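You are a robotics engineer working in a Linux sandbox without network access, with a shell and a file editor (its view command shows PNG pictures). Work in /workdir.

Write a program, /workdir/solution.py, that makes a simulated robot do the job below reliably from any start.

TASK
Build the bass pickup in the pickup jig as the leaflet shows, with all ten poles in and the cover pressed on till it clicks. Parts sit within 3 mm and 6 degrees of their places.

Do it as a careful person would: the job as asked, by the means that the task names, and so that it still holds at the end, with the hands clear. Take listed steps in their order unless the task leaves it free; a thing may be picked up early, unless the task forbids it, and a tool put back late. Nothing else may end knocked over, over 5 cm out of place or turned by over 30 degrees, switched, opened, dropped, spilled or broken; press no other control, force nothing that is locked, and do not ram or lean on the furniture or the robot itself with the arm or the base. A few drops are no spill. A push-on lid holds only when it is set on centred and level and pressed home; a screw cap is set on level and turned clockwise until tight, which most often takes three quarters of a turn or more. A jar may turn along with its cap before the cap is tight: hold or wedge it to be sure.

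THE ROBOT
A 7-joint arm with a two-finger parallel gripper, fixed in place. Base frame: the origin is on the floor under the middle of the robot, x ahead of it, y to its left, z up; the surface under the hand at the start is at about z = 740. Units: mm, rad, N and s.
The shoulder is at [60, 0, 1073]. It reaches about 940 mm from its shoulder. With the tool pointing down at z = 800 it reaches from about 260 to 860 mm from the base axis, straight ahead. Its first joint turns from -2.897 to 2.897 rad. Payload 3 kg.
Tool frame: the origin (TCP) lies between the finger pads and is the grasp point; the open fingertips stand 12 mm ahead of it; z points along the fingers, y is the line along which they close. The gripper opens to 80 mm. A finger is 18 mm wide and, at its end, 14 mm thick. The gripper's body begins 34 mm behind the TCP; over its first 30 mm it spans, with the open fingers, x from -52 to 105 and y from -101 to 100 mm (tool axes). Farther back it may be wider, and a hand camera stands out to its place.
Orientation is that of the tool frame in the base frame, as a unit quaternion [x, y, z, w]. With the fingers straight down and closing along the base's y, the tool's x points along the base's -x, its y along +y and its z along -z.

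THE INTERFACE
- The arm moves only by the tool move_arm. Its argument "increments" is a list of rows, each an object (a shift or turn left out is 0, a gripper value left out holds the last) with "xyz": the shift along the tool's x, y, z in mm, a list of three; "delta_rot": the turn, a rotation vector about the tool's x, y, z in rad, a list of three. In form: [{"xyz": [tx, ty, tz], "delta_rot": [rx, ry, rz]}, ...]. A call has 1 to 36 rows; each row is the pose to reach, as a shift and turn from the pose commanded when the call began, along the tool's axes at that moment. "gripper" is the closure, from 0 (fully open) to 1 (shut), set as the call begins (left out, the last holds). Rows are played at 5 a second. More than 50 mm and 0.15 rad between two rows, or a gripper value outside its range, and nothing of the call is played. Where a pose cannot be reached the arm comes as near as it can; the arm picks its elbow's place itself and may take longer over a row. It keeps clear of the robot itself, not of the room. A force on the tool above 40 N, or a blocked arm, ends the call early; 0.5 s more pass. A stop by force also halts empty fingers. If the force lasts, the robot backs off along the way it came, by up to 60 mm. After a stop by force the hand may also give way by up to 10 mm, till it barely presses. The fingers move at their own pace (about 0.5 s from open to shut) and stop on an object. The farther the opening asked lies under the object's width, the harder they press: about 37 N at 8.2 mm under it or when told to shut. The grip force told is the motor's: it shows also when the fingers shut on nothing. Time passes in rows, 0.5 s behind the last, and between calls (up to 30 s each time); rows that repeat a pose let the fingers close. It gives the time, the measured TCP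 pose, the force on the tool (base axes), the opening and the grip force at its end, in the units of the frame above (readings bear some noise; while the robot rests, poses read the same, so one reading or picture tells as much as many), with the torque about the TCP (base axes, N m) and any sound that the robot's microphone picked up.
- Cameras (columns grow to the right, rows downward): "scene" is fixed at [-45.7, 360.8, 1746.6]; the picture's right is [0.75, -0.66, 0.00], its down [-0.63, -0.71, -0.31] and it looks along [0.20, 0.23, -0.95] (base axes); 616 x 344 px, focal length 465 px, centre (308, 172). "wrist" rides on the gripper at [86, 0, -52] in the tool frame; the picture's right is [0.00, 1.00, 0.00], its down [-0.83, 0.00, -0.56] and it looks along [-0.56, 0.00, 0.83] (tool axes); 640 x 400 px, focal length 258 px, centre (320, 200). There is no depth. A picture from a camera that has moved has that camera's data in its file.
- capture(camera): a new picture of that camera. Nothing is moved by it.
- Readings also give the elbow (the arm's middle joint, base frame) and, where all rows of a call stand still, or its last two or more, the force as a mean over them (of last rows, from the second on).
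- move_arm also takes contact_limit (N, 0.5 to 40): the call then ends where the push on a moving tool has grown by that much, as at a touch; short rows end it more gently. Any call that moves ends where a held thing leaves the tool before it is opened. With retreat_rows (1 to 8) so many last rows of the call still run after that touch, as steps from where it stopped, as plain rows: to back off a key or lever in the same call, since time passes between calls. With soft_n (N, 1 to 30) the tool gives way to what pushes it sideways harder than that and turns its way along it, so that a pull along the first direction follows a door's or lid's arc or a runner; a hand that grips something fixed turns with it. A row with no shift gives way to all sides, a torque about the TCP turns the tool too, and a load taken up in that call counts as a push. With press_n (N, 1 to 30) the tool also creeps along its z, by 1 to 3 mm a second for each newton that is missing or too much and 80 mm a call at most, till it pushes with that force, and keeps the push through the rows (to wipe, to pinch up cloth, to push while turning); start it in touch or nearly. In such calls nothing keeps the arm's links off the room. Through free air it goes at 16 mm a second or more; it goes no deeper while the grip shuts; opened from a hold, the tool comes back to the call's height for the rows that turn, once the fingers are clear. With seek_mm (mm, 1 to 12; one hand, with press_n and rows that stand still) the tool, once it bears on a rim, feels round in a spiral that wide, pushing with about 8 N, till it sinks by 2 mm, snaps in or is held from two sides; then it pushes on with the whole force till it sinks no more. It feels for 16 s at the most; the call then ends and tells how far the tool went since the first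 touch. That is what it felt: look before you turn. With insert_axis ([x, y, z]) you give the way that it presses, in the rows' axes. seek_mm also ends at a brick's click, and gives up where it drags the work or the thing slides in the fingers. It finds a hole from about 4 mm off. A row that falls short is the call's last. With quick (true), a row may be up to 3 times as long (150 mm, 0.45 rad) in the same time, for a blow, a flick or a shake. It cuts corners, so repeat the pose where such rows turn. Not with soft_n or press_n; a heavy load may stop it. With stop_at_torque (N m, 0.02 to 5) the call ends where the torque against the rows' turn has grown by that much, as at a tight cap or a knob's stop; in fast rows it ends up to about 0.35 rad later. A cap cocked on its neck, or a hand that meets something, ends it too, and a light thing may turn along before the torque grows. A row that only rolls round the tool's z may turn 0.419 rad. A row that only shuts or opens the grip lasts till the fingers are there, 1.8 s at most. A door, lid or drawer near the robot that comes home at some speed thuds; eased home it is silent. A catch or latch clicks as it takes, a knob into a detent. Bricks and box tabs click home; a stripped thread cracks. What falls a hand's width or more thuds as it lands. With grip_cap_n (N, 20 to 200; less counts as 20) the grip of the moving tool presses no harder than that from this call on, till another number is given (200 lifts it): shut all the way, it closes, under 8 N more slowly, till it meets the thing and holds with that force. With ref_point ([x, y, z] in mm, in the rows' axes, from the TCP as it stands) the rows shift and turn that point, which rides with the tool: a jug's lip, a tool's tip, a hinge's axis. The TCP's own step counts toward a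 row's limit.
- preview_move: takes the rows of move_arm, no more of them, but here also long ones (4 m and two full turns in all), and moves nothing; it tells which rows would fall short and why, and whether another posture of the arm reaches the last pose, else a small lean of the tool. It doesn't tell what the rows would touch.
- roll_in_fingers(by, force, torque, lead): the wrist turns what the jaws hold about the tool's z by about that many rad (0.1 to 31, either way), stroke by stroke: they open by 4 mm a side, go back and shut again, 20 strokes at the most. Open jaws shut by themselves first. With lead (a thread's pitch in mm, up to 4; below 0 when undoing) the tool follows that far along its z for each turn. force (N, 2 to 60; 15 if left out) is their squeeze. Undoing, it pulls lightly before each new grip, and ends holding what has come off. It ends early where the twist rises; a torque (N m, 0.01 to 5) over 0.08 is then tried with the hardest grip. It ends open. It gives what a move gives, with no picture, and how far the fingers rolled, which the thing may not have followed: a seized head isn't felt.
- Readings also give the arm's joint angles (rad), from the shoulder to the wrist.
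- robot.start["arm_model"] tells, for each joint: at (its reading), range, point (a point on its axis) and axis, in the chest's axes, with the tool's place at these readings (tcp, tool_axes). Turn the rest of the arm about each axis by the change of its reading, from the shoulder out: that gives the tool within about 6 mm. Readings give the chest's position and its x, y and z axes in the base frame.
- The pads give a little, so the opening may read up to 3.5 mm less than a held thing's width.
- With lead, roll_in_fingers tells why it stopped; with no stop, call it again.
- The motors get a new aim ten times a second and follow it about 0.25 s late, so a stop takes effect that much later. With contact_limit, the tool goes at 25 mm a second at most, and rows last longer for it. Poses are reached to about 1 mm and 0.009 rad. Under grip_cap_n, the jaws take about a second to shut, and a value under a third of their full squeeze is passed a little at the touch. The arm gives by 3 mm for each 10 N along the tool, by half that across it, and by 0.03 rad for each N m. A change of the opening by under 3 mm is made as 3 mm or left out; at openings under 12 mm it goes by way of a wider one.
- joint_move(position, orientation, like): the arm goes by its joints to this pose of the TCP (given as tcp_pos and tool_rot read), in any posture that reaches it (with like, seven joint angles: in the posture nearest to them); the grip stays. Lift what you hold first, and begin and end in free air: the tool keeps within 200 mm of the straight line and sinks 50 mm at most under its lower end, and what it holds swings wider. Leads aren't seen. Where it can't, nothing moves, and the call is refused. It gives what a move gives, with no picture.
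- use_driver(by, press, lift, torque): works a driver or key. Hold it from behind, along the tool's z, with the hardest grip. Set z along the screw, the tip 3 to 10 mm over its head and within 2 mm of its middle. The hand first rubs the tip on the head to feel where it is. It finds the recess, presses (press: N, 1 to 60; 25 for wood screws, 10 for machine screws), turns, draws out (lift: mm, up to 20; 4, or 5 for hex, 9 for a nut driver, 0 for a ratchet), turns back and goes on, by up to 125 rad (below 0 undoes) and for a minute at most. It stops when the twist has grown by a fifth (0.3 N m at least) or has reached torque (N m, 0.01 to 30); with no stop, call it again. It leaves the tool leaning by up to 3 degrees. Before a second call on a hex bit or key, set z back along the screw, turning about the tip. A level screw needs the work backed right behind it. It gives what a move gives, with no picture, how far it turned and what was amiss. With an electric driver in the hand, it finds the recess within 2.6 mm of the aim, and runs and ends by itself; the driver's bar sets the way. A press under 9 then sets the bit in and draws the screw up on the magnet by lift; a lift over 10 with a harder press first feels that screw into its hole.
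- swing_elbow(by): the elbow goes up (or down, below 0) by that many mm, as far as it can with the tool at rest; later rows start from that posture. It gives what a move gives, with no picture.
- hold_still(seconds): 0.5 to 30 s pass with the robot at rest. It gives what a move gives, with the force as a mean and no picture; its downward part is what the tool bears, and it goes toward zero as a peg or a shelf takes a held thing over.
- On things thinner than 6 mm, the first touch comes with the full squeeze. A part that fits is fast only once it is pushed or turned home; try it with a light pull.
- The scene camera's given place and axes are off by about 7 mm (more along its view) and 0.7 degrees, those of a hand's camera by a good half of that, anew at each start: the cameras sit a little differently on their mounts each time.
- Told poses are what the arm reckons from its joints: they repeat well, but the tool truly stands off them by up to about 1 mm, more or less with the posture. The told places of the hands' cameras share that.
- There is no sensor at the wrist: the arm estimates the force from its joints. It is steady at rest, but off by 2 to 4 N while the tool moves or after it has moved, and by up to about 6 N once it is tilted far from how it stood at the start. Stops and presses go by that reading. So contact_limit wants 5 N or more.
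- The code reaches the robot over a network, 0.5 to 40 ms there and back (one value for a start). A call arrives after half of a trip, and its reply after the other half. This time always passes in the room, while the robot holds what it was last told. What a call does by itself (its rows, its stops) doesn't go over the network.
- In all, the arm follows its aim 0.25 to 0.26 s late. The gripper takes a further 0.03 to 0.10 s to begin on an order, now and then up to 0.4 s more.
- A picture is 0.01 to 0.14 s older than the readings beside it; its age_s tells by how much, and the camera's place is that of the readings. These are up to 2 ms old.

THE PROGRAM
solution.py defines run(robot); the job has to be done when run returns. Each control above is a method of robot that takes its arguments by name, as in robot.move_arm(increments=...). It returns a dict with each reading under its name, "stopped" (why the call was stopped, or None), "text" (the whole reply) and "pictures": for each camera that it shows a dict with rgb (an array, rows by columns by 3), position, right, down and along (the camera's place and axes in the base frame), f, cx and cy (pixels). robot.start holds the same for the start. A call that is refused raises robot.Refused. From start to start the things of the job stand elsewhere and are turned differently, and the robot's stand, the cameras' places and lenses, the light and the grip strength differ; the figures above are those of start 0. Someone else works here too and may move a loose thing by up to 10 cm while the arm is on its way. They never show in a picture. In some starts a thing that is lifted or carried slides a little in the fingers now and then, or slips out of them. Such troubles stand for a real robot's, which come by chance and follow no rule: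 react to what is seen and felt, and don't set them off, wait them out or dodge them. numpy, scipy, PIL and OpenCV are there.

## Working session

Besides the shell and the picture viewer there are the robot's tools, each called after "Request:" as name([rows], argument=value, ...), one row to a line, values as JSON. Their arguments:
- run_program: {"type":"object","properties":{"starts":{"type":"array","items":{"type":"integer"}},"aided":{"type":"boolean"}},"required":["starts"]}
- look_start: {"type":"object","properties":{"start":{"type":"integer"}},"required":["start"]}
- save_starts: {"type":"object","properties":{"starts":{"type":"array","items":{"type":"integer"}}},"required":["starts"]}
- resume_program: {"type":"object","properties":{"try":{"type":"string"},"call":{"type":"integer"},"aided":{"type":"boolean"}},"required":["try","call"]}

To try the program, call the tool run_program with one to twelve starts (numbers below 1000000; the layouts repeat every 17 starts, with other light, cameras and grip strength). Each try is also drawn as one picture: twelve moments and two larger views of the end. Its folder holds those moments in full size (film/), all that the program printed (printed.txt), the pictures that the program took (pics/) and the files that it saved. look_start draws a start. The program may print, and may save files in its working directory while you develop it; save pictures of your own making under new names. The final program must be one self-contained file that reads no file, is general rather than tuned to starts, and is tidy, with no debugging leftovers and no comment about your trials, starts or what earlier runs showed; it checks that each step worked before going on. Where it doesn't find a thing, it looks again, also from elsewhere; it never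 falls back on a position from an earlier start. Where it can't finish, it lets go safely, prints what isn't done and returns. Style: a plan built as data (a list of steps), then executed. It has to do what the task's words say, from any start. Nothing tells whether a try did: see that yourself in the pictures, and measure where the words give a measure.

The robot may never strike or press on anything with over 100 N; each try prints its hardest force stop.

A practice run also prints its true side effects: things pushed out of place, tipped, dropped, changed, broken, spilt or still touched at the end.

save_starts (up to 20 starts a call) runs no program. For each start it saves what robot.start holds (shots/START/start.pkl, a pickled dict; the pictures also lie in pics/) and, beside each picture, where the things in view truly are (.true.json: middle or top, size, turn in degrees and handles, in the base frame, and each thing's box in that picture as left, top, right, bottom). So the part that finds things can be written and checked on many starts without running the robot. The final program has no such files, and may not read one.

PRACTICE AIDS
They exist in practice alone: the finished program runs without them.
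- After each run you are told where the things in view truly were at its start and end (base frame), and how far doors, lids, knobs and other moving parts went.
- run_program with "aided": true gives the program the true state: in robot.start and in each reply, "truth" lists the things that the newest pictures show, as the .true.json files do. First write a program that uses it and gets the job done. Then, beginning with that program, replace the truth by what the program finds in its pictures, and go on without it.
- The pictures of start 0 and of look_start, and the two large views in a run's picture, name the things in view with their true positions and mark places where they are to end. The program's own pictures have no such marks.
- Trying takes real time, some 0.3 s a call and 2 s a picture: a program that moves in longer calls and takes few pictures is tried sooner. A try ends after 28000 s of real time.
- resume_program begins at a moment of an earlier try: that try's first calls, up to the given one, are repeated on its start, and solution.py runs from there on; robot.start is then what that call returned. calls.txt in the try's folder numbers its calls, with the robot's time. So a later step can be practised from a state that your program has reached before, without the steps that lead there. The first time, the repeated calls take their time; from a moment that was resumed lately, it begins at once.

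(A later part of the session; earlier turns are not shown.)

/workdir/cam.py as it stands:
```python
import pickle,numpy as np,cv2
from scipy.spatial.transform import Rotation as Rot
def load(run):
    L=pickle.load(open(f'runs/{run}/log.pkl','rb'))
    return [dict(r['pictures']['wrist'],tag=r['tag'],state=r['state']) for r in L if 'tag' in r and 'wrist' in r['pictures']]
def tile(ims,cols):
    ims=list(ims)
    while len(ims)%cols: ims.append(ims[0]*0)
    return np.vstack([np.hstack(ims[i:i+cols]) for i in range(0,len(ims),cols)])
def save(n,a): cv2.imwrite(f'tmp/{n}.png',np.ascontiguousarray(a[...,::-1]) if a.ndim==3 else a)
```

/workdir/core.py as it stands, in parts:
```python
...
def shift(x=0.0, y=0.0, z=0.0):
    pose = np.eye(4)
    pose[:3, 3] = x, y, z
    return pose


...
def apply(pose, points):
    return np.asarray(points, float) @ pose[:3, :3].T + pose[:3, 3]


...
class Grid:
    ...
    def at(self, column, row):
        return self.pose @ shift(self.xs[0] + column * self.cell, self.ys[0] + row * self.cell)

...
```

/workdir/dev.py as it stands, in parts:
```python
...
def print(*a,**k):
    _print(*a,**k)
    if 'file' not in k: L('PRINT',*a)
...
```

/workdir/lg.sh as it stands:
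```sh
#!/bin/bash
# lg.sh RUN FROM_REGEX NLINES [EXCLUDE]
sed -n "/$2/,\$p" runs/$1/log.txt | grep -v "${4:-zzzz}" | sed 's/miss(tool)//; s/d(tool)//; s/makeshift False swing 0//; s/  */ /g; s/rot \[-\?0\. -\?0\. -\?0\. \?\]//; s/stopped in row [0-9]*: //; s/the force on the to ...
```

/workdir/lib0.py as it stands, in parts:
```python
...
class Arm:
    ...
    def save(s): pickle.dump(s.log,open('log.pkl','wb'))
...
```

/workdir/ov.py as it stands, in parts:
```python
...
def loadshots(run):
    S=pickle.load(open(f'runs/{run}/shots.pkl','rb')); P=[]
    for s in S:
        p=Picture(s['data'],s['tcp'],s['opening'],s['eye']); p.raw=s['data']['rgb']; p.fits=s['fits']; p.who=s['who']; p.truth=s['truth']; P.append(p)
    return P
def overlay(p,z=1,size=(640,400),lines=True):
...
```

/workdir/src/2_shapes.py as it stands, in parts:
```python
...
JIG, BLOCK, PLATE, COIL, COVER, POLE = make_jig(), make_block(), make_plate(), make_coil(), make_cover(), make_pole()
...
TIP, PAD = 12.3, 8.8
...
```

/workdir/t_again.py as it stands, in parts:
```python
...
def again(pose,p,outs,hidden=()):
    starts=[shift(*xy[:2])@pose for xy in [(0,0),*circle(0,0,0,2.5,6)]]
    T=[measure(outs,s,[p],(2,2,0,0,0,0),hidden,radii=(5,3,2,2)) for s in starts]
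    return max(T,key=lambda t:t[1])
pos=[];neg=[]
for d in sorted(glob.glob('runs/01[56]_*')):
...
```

```bash
cd /workdir && cat > t2.py <<'E'
from ov import *
from t_again import again
ims=[]
for run,i in (('016_start11',65),('016_start14',29),('016_start0',57),('016_start0',25)):
    p=loadshots(run)[i]
    tip=apply(p.tool,[0,0,TIP]); t=min([t for t in p.truth if t['name']=='pole piece'],key=lambda t:np.linalg.norm(np.array(t['centre'][:2])-tip[:2]))
    f=[x for x in p.fits if x[0]=='look_again']; z=f[0][2][2,3] if f else t['centre'][2]-.5
    a,s=again(shift(*t['centre'][:2],z),p,POLE.outlines)
    print(t['centre'],a[:3,3].round(1),s,f[0][2][:3,3].round(1) if f else None)
    p.fits=[('a',[(o.points,o.solid) for o in POLE.outlines],a,s)]+f
    ims.append(overlay(p,6,size=(320,400)))
save('a',tile(ims,4))
E
sed -i 's/^pos=\[\];neg=\[\]/if __name__!="__main__": raise SystemExit\n&/' t_again.py; sed -n 1,8p t_again.py | grep -v SystemExit > t_ag2.py; sed -i 's/from t_again/from t_ag2/' t2.py; cat t_ag2.py | tail -2; python t2.py
```

```text
    T=[measure(outs,s,[p],(2,2,0,0,0,0),hidden,radii=(5,3,2,2)) for s in starts]
    return max(T,key=lambda t:t[1])
[711.0, 218.0, 750.0] [710.8 218.4 748.9] 0.9473684210526315 [710.5 218.1 748.9]
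[409.0, 503.0, 750.0] [409.8 501.7 749.5] 0.7543859649122807 None
[204.0, 795.0, 750.0] [203.2 797.2 750.3] 0.6885245901639344 [203.4 796.8 750.3]
[2.0, 589.0, 750.0] [  1.3 589.6 750.3] 0.6666666666666666 [  1.3 589.1 750.3]
```

View /workdir/tmp/a.png

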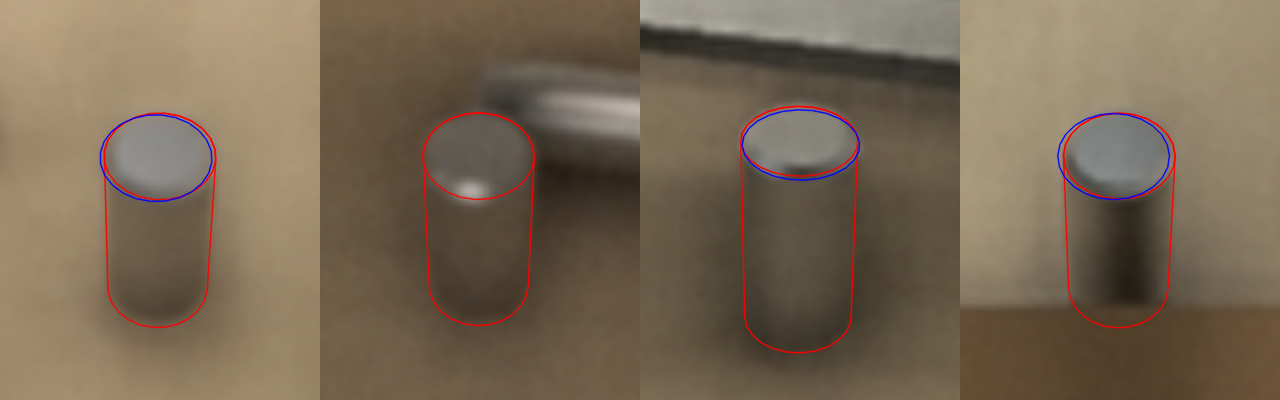

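```bash
cd /workdir && W=230 ./lg.sh 016_start4 'STEP set coil 2' 14 'survey'; echo; W=230 ./lg.sh 016_start0 'STEP set coil 2' 14; echo;  W=230 ./lg.sh 016_start0 'STEP set the cover' 24
```

```text
[114.3] STEP set coil 2 on its pins [1.5 0.5 -0.1 2. 0.1 0.5 -0.2]
[114.3] choose take the coil: cost 0.2 [-59.4 602. 762.9] yaw25 p0.0 r0.0 open 36 
[119.4] look_again pic21 share 0.98 [-0.91 -0.63 -0.47] rot [-0.1 -0.1 -0.1] at [-58.3 601.8 739.9]
[123.6] lower -> short 0.0 [0.02 -0.08 0.82] at [-58.3 601.7 762.6] yaw25 p-0.1 r0.0 Fz -0.1
[126.0] grip: [-58.3 602.2 763.2] yaw25 p-0.1 r0.0 w21.3 F[0.2 0.4 -0.4] []
[126.0] sight_in_hand pic22 share 0.84 [1.22 -0.12 -1.28] rot [-0.1 0.2 -0.1] at [-59.5 601.5 741.2]
[127.3] choose fit the coil: cost 0.7 [149.6 595.7 781.7] yaw-0 p0.0 r0.0 open 28 
[130.6] sight_in_hand pic23 share 0.96 [0.19 0.01 -0.08] rot [-0. 0.2 0.1] at [147.8 595.6 790. ]
[130.6] follow_slide grip [0.14 0. 23.28] truth-est (tool) [1.22 -0.68 0.11]
[130.6] lined up [149.6 595.7 781.7] yaw-0 p0.0 r0.0 drop 5.0 grip [0.14 0. 23.28]
[133.9] <genexpr>: [149.6 595.7 786.8] yaw-0 p-0.1 r-0.1 w21.3 F[-0.5 0.2 0.9] touch []
[133.9] lower -> short 2.1 [0.04 0.01 -2.07] at [149.6 595.7 786.8] yaw-0 p-0.1 r-0.1 Fz 0.9
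[140.0] feel_in: [154. 589.1 786.6] yaw-1 p0.1 r0.3 w21.3 F[1.2 0.7 7.2] ['the tool went since the first touch: [4.3, -6.3, -0.1]']
[144.2] arrive: [152.1 587.6 818.3] yaw-1 p0.0 r-0.3 w29.3 F[-0.1 0. -0.8] []

[109.8] STEP set coil 2 on its pins [1.1 0.6 0.4 2. -0.4 0.6 0.2]
[109.8] choose take the coil: cost 0.3 [-94.7 620.6 763.8] yaw191 p0.0 r0.0 open 36 
[115.6] look_again pic21 share 0.99 [-0.01 0.45 -0.76] rot [0.1 0.3 0. ] at [-94.6 620.1 741. ]
[119.8] lower -> short 0.0 [-0.21 -0.61 0.14] at [-94.9 620.7 764.4] yaw191 p-0.1 r0.0 Fz 0.4
[122.0] grip: [-94.9 620.8 764.5] yaw191 p-0.1 r0.0 w21.0 F[1.4 0.2 0.4] []
[122.0] sight_in_hand pic22 share 0.86 [0.08 -0.18 -0.19] rot [0.5 0.4 -0.3] at [-94.7 621. 741.2]
[123.3] choose fit the coil: cost 0.6 [98.8 595.1 782.7] yaw180 p0.0 r0.0 open 28 
[126.4] sight_in_hand pic23 share 0.81 [1.76 -0.08 -1.15] rot [0.3 -0.7 0.2] at [100.4 595. 789.9]
[126.4] follow_slide grip [1.91 -0.08 22.3 ] truth-est (tool) [-1.2 0.81 2.2 ]
[126.4] lined up [97.3 595.1 781.6] yaw180 p0.7 r0.3 drop 6.0 grip [1.91 -0.08 22.3 ]
[129.2] <genexpr>: [97.9 595.7 790.2] yaw179 p0.7 r0.2 w21.0 F[0.6 2.3 0.5] touch []
[129.2] lower -> short 4.6 [0.54 -0.54 -4.6 ] at [97.9 595.7 790.2] yaw179 p0.7 r0.2 Fz 0.5
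[146.6] feel_in: [98.1 592.8 787.2] yaw180 p1.0 r-1.9 w21.0 F[-1.7 2.4 8.6] ['the tool went since the first touch: [0.1, -2.2, -0.5]']
[150.8] arrive: [100.9 591.2 819. ] yaw179 p0.9 r-1.1 w28.0 F[0. 2.1 -0.7] []

[405.5] STEP set the cover on [1. 0.6 0.5 2. -0.4 0.6 0.2]
[405.5] choose take the cover: cost 7.9 [361.3 766.2 761.2] yaw176 p0.0 r-12.0 open 64 makeshift True swing 0 strain 0.7
[410.5] look_again pic66 share 1.00 [-0.67 0.33 -0.48] rot [0.1 -0.6 0. ] at [360.8 768.4 740.7]
[415.8] arrive: [361. 765.6 763.1] yaw176 p-0.0 r-11.9 w63.8 F[1.3 2.3 3.2] []
[417.0] arrive: [361. 765.8 763. ] yaw176 p-0.0 r-11.7 w64.1 F[1.7 -0.3 6.2] []
[418.1] arrive: [361. 765.8 763. ] yaw176 p-0.0 r-11.7 w64.1 F[1.6 -0.3 6.2] []
[419.2] arrive: [361.2 765.7 763.1] yaw175 p0.0 r-11.8 w64.1 F[1.5 -0.6 8.9] []
[419.2] lower -> short 0.0 [0.61 -0.22 -1.47] at [361.2 765.7 763.1] yaw175 p0.0 r-11.8 Fz 8.9
[421.4] grip: [360.1 767. 762.3] yaw176 p-0.2 r-12.1 w50.1 F[0.8 0.8 9.5] []
[423.8] arrive: [359.7 765.6 784. ] yaw175 p-0.2 r-12.2 w50.1 F[1. -1. 0.9] []
[424.9] arrive: [360.6 766.3 786.2] yaw176 p-0.2 r-12.2 w50.1 F[0.4 -0.1 3.2] []
[424.9] choose put the cover down: cost 2.4 [357. 443. 762.5] yaw146 p-0.1 r-12.1 open 62 
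[433.2] arrive: [357.5 444. 762. ] yaw146 p-0.1 r-12.0 w50.1 F[-0.5 0. 4. ] []
[434.4] arrive: [357.4 443. 761.8] yaw146 p0.0 r-12.0 w50.1 F[1.2 2.4 5.5] []
[434.4] lower -> short 0.0 [0.39 -0.38 -0.71] at [357.4 443. 761.8] yaw146 p0.0 r-12.0 Fz 5.5
[438.8] arrive: [356.7 441.9 789.2] yaw146 p0.0 r-12.0 w62.2 F[-1.5 1.1 -1. ] []
[439.9] arrive: [356.6 443.2 791.3] yaw146 p0.0 r-12.0 w62.2 F[-0.6 -0.7 -0.3] []
[439.9] choose take the cover: cost 0.0 [358.9 445. 759.6] yaw146 p0.0 r-0.0 open 64 
[442.0] look_again pic67 share 1.00 [-0.25 0.62 0.48] rot [0.1 -0.5 0.1] at [358.3 444.6 739.8]
[446.1] lower -> short 0.0 [0.23 -0.16 -0.4 ] at [358.6 444.6 759.5] yaw146 p0.3 r-0.0 Fz 2.6
[448.3] grip: [358.7 444.6 759.5] yaw146 p-0.1 r0.1 w49.0 F[1.5 -0.4 1.2] []
[448.3] sight_in_hand pic68 share 1.00 [0.6 -0.08 -0.39] rot [-0.1 -0.6 -0.3] at [359. 444.5 740.2]
[449.6] choose fit the cover: cost 0.2 [98.3 607.3 779.5] yaw180 p0.0 r0.0 open 56 
[453.8] sight_in_hand pic69 share 0.94 [0.05 0.07 -0.1 ] rot [0.2 -0. 0. ] at [98.3 607.7 790.5]
```

```bash
cd /workdir && grep -h " eye " runs/01[3-6]*/log.txt | sed 's/.*jig//' | awk '{print}' | tr '\n' ';'; echo; for r in runs/01[4-6]*; do echo $r; sed -n '/STEP lay/,/STEP put in pole 1/p' $r/log.txt | grep -A3 "lined up" | grep "lower ->\|feel_in\|lined" | sed 's/.*lined up.*drop/ |drop/; s/grip.*//; s/.*lower -> short/ s/; s/miss.*//; s/.*feel_in.*touch:/ seek/' | tr -d '\n'; echo; done; W=200 ./lg.sh 016_start11 'STEP set coil 2' 22 'survey\|arrive'
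```

```text
runs/014_start1
 |drop 0.0  s 1.9  |drop 0.0  s 5.7  seek [-1.1, -1.3, 0.1]'] |drop 4.5  s 1.1  seek [0.4, -2.2, -0.1]']
runs/014_start3
 |drop 6.0  s 1.6  |drop 0.0  s 1.9  seek [-2.2, 1.8, 0.0]'] |drop 4.0  s 1.7  seek [-1.4, -1.6, -0.2]']
runs/015_start0
 |drop 4.0  s 1.8  |drop 0.0  s 7.7  seek [-0.5, -0.3, -4.8]'] |drop 0.0  s 17.3  seek [2.7, -0.9, -0.2]'] |drop 0.0  s 17.0  seek [0.2, 2.9, -0.2]'] |drop 0.0  s 16.9  seek [3.1, 0.3, -0.1]'] |drop 0.0  s 17.5  seek [0.2, 2.6, -0.4]'] |drop 0.0  s 17.1  seek [2.6, -0.5, -0.2]'] |drop 0.0  s 16.9  seek [2.8, -1.1, -0.6]'] |drop 0.0  s 17.9  seek [0.6, 2.6, -0.2]'] |drop 0.0  s 17.9  seek [0.6, 2.3, -0.2]'] |drop 0.0  s 17.6  seek [0.5, 2.1, -0.3]'] |drop 0.0  s 17.3  seek [3.1, -0.4, -0.2]'] |drop 0.0  s 17.1  seek [2.9, -0.6, -0.2]'] |drop 0.0  s 16.8  seek [0.2, 2.1, -0.2]'] |drop 0.0  s 18.1  seek [0.5, 2.5, -0.2]'] |drop 0.0  s 17.4  seek [0.3, 2.6, -0.3]'] |drop 0.0  s 18.3  seek [0.4, 2.3, -0.2]'] |drop 0.0  s 17.1  seek [2.7, -1.0, -0.2]'] |drop 0.0  s 16.9  seek [2.9, 0.3, -0.2]'] |drop 0.0  s 16.5  seek [2.9, -0.3, -0.4]'] |drop 0.0  s 17.3  seek [2.7, 0.3, -0.1]'] |drop 0.0  s 17.1  seek [-2.6, -3.5, -1.5]'] |drop 0.0  s 17.0  seek [-2.0, 2.2, -0.6]']
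runs/015_start1
 |drop 2.5  s 1.6  |drop 0.0  s 1.9  seek [-1.2, 1.6, -0.3]'] |drop 3.5  s 3.2  seek [1.0, -2.3, -2.2]']
runs/015_start11
 |drop 2.5  s 2.5  |drop 0.0  s 1.4  seek [0.9, -0.1, -0.4]'] |drop 0.0  s 17.0  seek [1.8, 2.0, -1.2]'] |drop 0.0  s 17.0  seek [1.6, 3.0, -0.7]'] |drop 0.0  s 16.3  seek [-0.6, 0.5, -0.1]'] |drop 0.0  s 18.4  seek [-0.3, -2.5, -1.1]'] |drop 0.0  s 18.1  seek [-0.6, -3.0, -0.8]'] |drop 0.0  s 18.5  seek [0.0, -2.8, -0.1]'] |drop 0.0  s 18.1  seek [-0.5, -3.2, -0.6]'] |drop 0.0  s 17.3  seek [0.2, -3.1, -0.3]'] |drop 0.0  s 16.7  seek [0.3, -2.7, -0.1]'] |drop 0.0  s 17.3  seek [2.6, -0.7, -0.8]'] |drop 0.0  s 16.4  seek [3.4, -0.7, -0.3]'] |drop 0.0  s 17.5  seek [-2.6, 2.8, 0.1]'] |drop 0.0  s 17.5  seek [2.3, 0.2, -0.9]'] |drop 0.0  s 17.6  seek [3.0, -0.2, -0.3]'] |drop 0.0  s 17.7  seek [3.0, -0.3, -0.3]'] |drop 0.0  s 17.9  seek [-0.4, -2.8, -0.8]'] |drop 0.0  s 18.2  seek [-0.3, -2.4, -0.8]'] |drop 0.0  s 17.1  seek [-2.5, 2.1, -2.5]'] |drop 0.0  s 18.3  seek [-0.6, 3.0, -1.9]'] |drop 0.0  s 17.9  seek [2.8, 0.4, -0.2]'] |drop 0.0  s 17.6  seek [2.7, 0.1, -0.1]']
runs/015_start14
 |drop 2.5  s 1.8  |drop 0.0  s 2.7  seek [-0.4, 0.6, -0.3]'] |drop 0.0  s 17.2  seek [1.1, 2.0, -0.3]'] |drop 0.0  s 17.1  seek [2.4, -1.0, -0.2]'] |drop 0.0  s 16.8  seek [1.9, 1.6, -0.2]'] |drop 0.0  s 18.3  seek [2.2, 1.5, -0.2]'] |drop 0.0  s 17.7  seek [2.1, -1.7, -0.2]'] |drop 0.0  s 18.4  seek [1.9, -1.9, -0.2]'] |drop 0.0  s 17.5  seek [2.3, 1.7, -0.2]'] |drop 0.0  s 17.5  seek [1.4, -2.3, -0.2]'] |drop 0.0  s 17.2  seek [2.5, -1.9, -0.2]'] |drop 0.0  s 18.6  seek [1.4, -2.8, -0.3]'] |drop 0.0  s 18.4  seek [1.4, -2.7, -0.2]'] |drop 0.0  s 18.1  seek [2.3, -1.6, -0.3]'] |drop 0.0  s 18.3  seek [2.0, -2.3, -0.3]'] |drop 0.0  s 18.0  seek [1.8, -2.7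, -0.2]'] |drop 0.0  s 17.6  seek [1.2, 1.9, -0.2]'] |drop 0.0  s 18.3  seek [2.1, 1.3, -0.3]'] |drop 0.0  s 18.1  seek [1.5, -2.7, -0.3]'] |drop 0.0  s 17.7  seek [2.5, 2.3, -0.2]'] |drop 0.0  s 18.1  seek [2.4, 1.4, -0.2]'] |drop 0.0  s 17.8  seek [1.5, 2.0, -0.2]'] |drop 0.0  s 17.5  seek [2.1, -1.9, -0.2]']
runs/015_start4
 |drop 3.0  s 2.2  |drop 0.0  s 2.1  seek [1.4, -0.5, -0.4]'] |drop 0.0  s 17.3  seek [0.5, 2.8, -0.4]'] |drop 0.0  s 16.9  seek [2.7, -0.3, -0.3]'] |drop 0.0  s 16.6  seek [2.5, -0.3, 0.0]'] |drop 0.0  s 17.3  seek [0.2, 2.7, -0.3]'] |drop 0.0  s 16.8  seek [-0.3, 2.5, -0.3]'] |drop 0.0  s 17.4  seek [-2.8, 2.0, -0.1]'] |drop 0.0  s 17.7  seek [3.2, -0.2, -0.3]'] |drop 0.0  s 17.3  seek [2.7, -1.2, -0.5]'] |drop 0.0  s 16.6  seek [3.3, -0.8, -0.4]'] |drop 0.0  s 17.4  seek [2.3, 1.4, -0.8]'] |drop 0.0  s 17.5  seek [3.4, -0.8, -0.1]'] |drop 0.0  s 17.2  seek [2.8, -0.3, -0.1]'] |drop 0.0  s 17.1  seek [-0.7, 2.3, -0.4]'] |drop 0.0  s 16.8  seek [2.7, 0.2, -0.3]'] |drop 0.0  s 16.3  seek [0.4, 2.5, -0.3]'] |drop 0.0  s 17.8  seek [0.2, 2.6, -0.4]'] |drop 0.0  s 17.2  seek [2.8, 0.1, -0.3]'] |drop 0.0  s 16.7  seek [2.3, -0.4, -0.6]'] |drop 0.0  s 17.7  seek [-1.2, 2.6, -0.4]'] |drop 0.0  s 17.3  seek [2.7, -1.0, -0.4]'] |drop 0.0  s 18.0  seek [-1.0, 3.2, -0.4]']
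runs/015_start5
 |drop 2.5  s 2.3  |drop 0.0  s 2.1  seek [-1.5, 0.1, -0.1]'] |drop 0.0  s 16.4  seek [1.1, -7.3, -0.1]']
runs/016_start0
 |drop 2.5  s 1.8  |drop 0.0  s 3.6  |drop 6.0  s 4.6  seek [0.1, -2.2, -0.5]']
runs/016_start11
 |drop 2.5  s 2.4  |drop 0.0  s 2.6  |drop 5.5  s 2.9  seek [-3.6, -1.9, -1.0]']
runs/016_start14
 |drop 2.5  s 1.6  |drop 0.0  s 2.7  |drop 5.5  s 0.0  seek [-0.3, -3.1, 0.0]']
runs/016_start4
 |drop 3.5  s 2.2  |drop 0.0  s 8.5  seek [0.8, -0.9, -5.2]'] |drop 5.0  s 2.1  seek [4.3, -6.3, -0.1]'] |drop 5.5  s 12.5  |drop 5.5  s 13.0  |drop 5.5  s 3.2  seek [-0.2, -4.1, -1.5]']
[114.7] STEP set coil 2 on its pins [0.4 0.6 0. 1.9 -0.1 0.6 0.6]
[114.7] choose take the coil: cost 3.5 [723.8 477.3 757.7] yaw31 p16.0 r0.0 open 36 makeshift True swing 0 
[118.9] look_again pic21 share 0.90 [-0.13 -0.67 -0.46] rot [0.3 -0.1 -0. ] at [727. 478.5 739.4]
[123.1] lower -> short 0.0 [-0.16 0.04 -0.07] at [724.2 476.8 758.3] yaw31 p16.1 r0.2 Fz -1.5
[125.4] grip: [724.2 476.9 758.4] yaw31 p16.1 r0.2 w21.3 F[-0.4 0.2 -1.5] []
[126.7] choose put the coil down: cost 2.2 [626.1 497.9 757.9] yaw132 p16.0 r0.0 open 33 
[128.7] go: [708.9 479.8 783.4] yaw47 p13.3 r-1.1 w0.6 F[2.8 1. -3.4] the held thing left the tool; the commande []
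[128.7] PRINT set coil 2 on its pins: the part slipped out of the fingers
[135.2] confirm_part pic22 share 0.52 [4.29 -0.14 -9.29] rot [2.9 0.1 0.2] at [600.8 300.7 767.3]
[135.2] confirm_part pic22 share 0.93 [0.5 -0.1 -1.05] rot [1.4 -0.4 -0. ] at [616.5 300.7 758.9]
[135.2] confirm_part pic22 share 0.93 [0.07 -0.04 -0.01] rot [0. 0. 0.2] at [617. 300.8 757.9]
[135.2] confirm_part pic22 share 0.08 [0.84 -0.56 1.24] rot [0.1 -0.1 0.1] at [593.8 300.2 756.6]
[152.2] choose take the coil: cost 3.5 [719.6 467.3 757.7] yaw18 p16.0 r0.0 open 36 makeshift True swing 0 
[163.8] look_again pic29 share 0.00 [0. 0. 0.] rot [0. 0. -0.] at [722.8 468.3 738.9]
[163.8] PRINT set coil 2 on its pins: the coil is not where it was
[169.4] confirm_part pic30 share 0.56 [4.19 -0.83 -9.34] rot [2.7 0.1 0.2] at [600.8 299.9 767.3]
[169.4] confirm_part pic30 share 0.99 [0.34 -0.21 -0.89] rot [1.1 0.2 0.4] at [616.6 300.6 758.7]
[169.4] confirm_part pic30 share 0.96 [0.02 -0.14 -0. ]  at [617. 300.6 757.9]
[169.4] confirm_part pic30 share 0.08 [0.67 -0.35 1.52] rot [0.1 0. 0.1] at [594. 300.2 756.3]
[186.3] choose take the coil: cost 6.7 [735.4 519. 756.9] yaw15 p26.0 r0.0 open 36 makeshift True swing 0 strain 0.7
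[198.0] look_again pic37 share 0.94 [-1.13 -0.73 0.25] rot [-0.1 -0.1 -0.1] at [751.6 522.6 739.2]
[202.2] lower -> short 0.0 [-0.1 0. 0.28] at [736.9 518.7 757. ] yaw15 p25.9 r0.1 Fz -1.2
```

```bash
cd /workdir && for r in runs/01[56]*; do grep -h "eye" $r/log.txt | head -1 | cut -c1-150; done; sed -n '/STEP find the jig/,/STEP find the parts/p' runs/016_start4/log.txt | cut -c1-150 | head; grep -h "press_cover\|clear" runs/016_start0/log.txt | cut -c1-160 | tail -12
```

```text
[   0.0] STEP find the jig [ 2.2  0.1 -0.2  2.   0.   1.   2. ]
[   5.8]    find_jig pic0 share 0.96 d(tool) [ 1.59 -0.9  -2.01] rot [0.3 0.1 0.4] at [147.7 607.9 742.4]
[   5.8] STEP calibrate the wrist camera [ 1.8  0.3 -0.4  1.7  0.1  1.4 -0.1]
[  28.9] STEP find the parts [ 1.1  0.5  0.3  2.  -0.2  0.7 -3. ]
[ 787.1]    press_cover: [ 98.2 607.8 791. ] yaw180 p-0.1 r0.1 w36.7 F[0.5 1.3 3.2]  []
[ 788.0]    press_cover: [ 98.5 607.6 790.9] yaw180 p0.0 r-0.1 w36.7 F[-0.9  1.2  5.6]  []
[ 788.9]    press_cover: [ 98.6 608.1 790.8] yaw180 p0.0 r-0.1 w36.7 F[-0.2  0.2  7.8]  []
[ 789.9]    press_cover: [ 98.5 607.9 790.7] yaw180 p0.0 r-0.2 w36.7 F[-0.2  1.3  9.5]  []
[ 790.8]    press_cover: [ 98.5 608.2 790.7] yaw180 p0.0 r-0.2 w36.7 F[-0.1  0.2 11.5]  []
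[ 791.7]    press_cover: [ 98.5 608.2 790.6] yaw180 p0.0 r-0.2 w36.7 F[ 0.  -0.1 13.4]  []
[ 792.6]    press_cover: [ 98.5 607.7 789.6] yaw180 p0.0 r-0.2 w36.7 F[ 0.4 -0.5 13.7]  ['heard: snap']
[ 794.4] STEP check the cover and clear the hand [ 1.2  0.6  0.3  2.  -0.3  0.6 -1.5]
```

```bash
cd /workdir && python - <<'E'
from ov import *
P=loadshots('016_start0')
idx=[i for i,p in enumerate(P) if any(f[0]=='confirm_part' for f in p.fits)]
print(idx,len(P))
def crop(p,z,at):
    p.fits=[('a',[(at[None],False)],np.eye(4),1)]
    return overlay(p,z,lines=False)
c=np.array([98,607,775.]); d=np.array([359,445,750.])
save('a',tile([crop(P[idx[-1]],2.2,c),crop(P[67],2.2,d),crop(P[69],2,c),crop(P[65],2.2,c)],2))
E
```

```text
[16, 20, 24, 72, 73, 88, 103, 119, 126] 127
```

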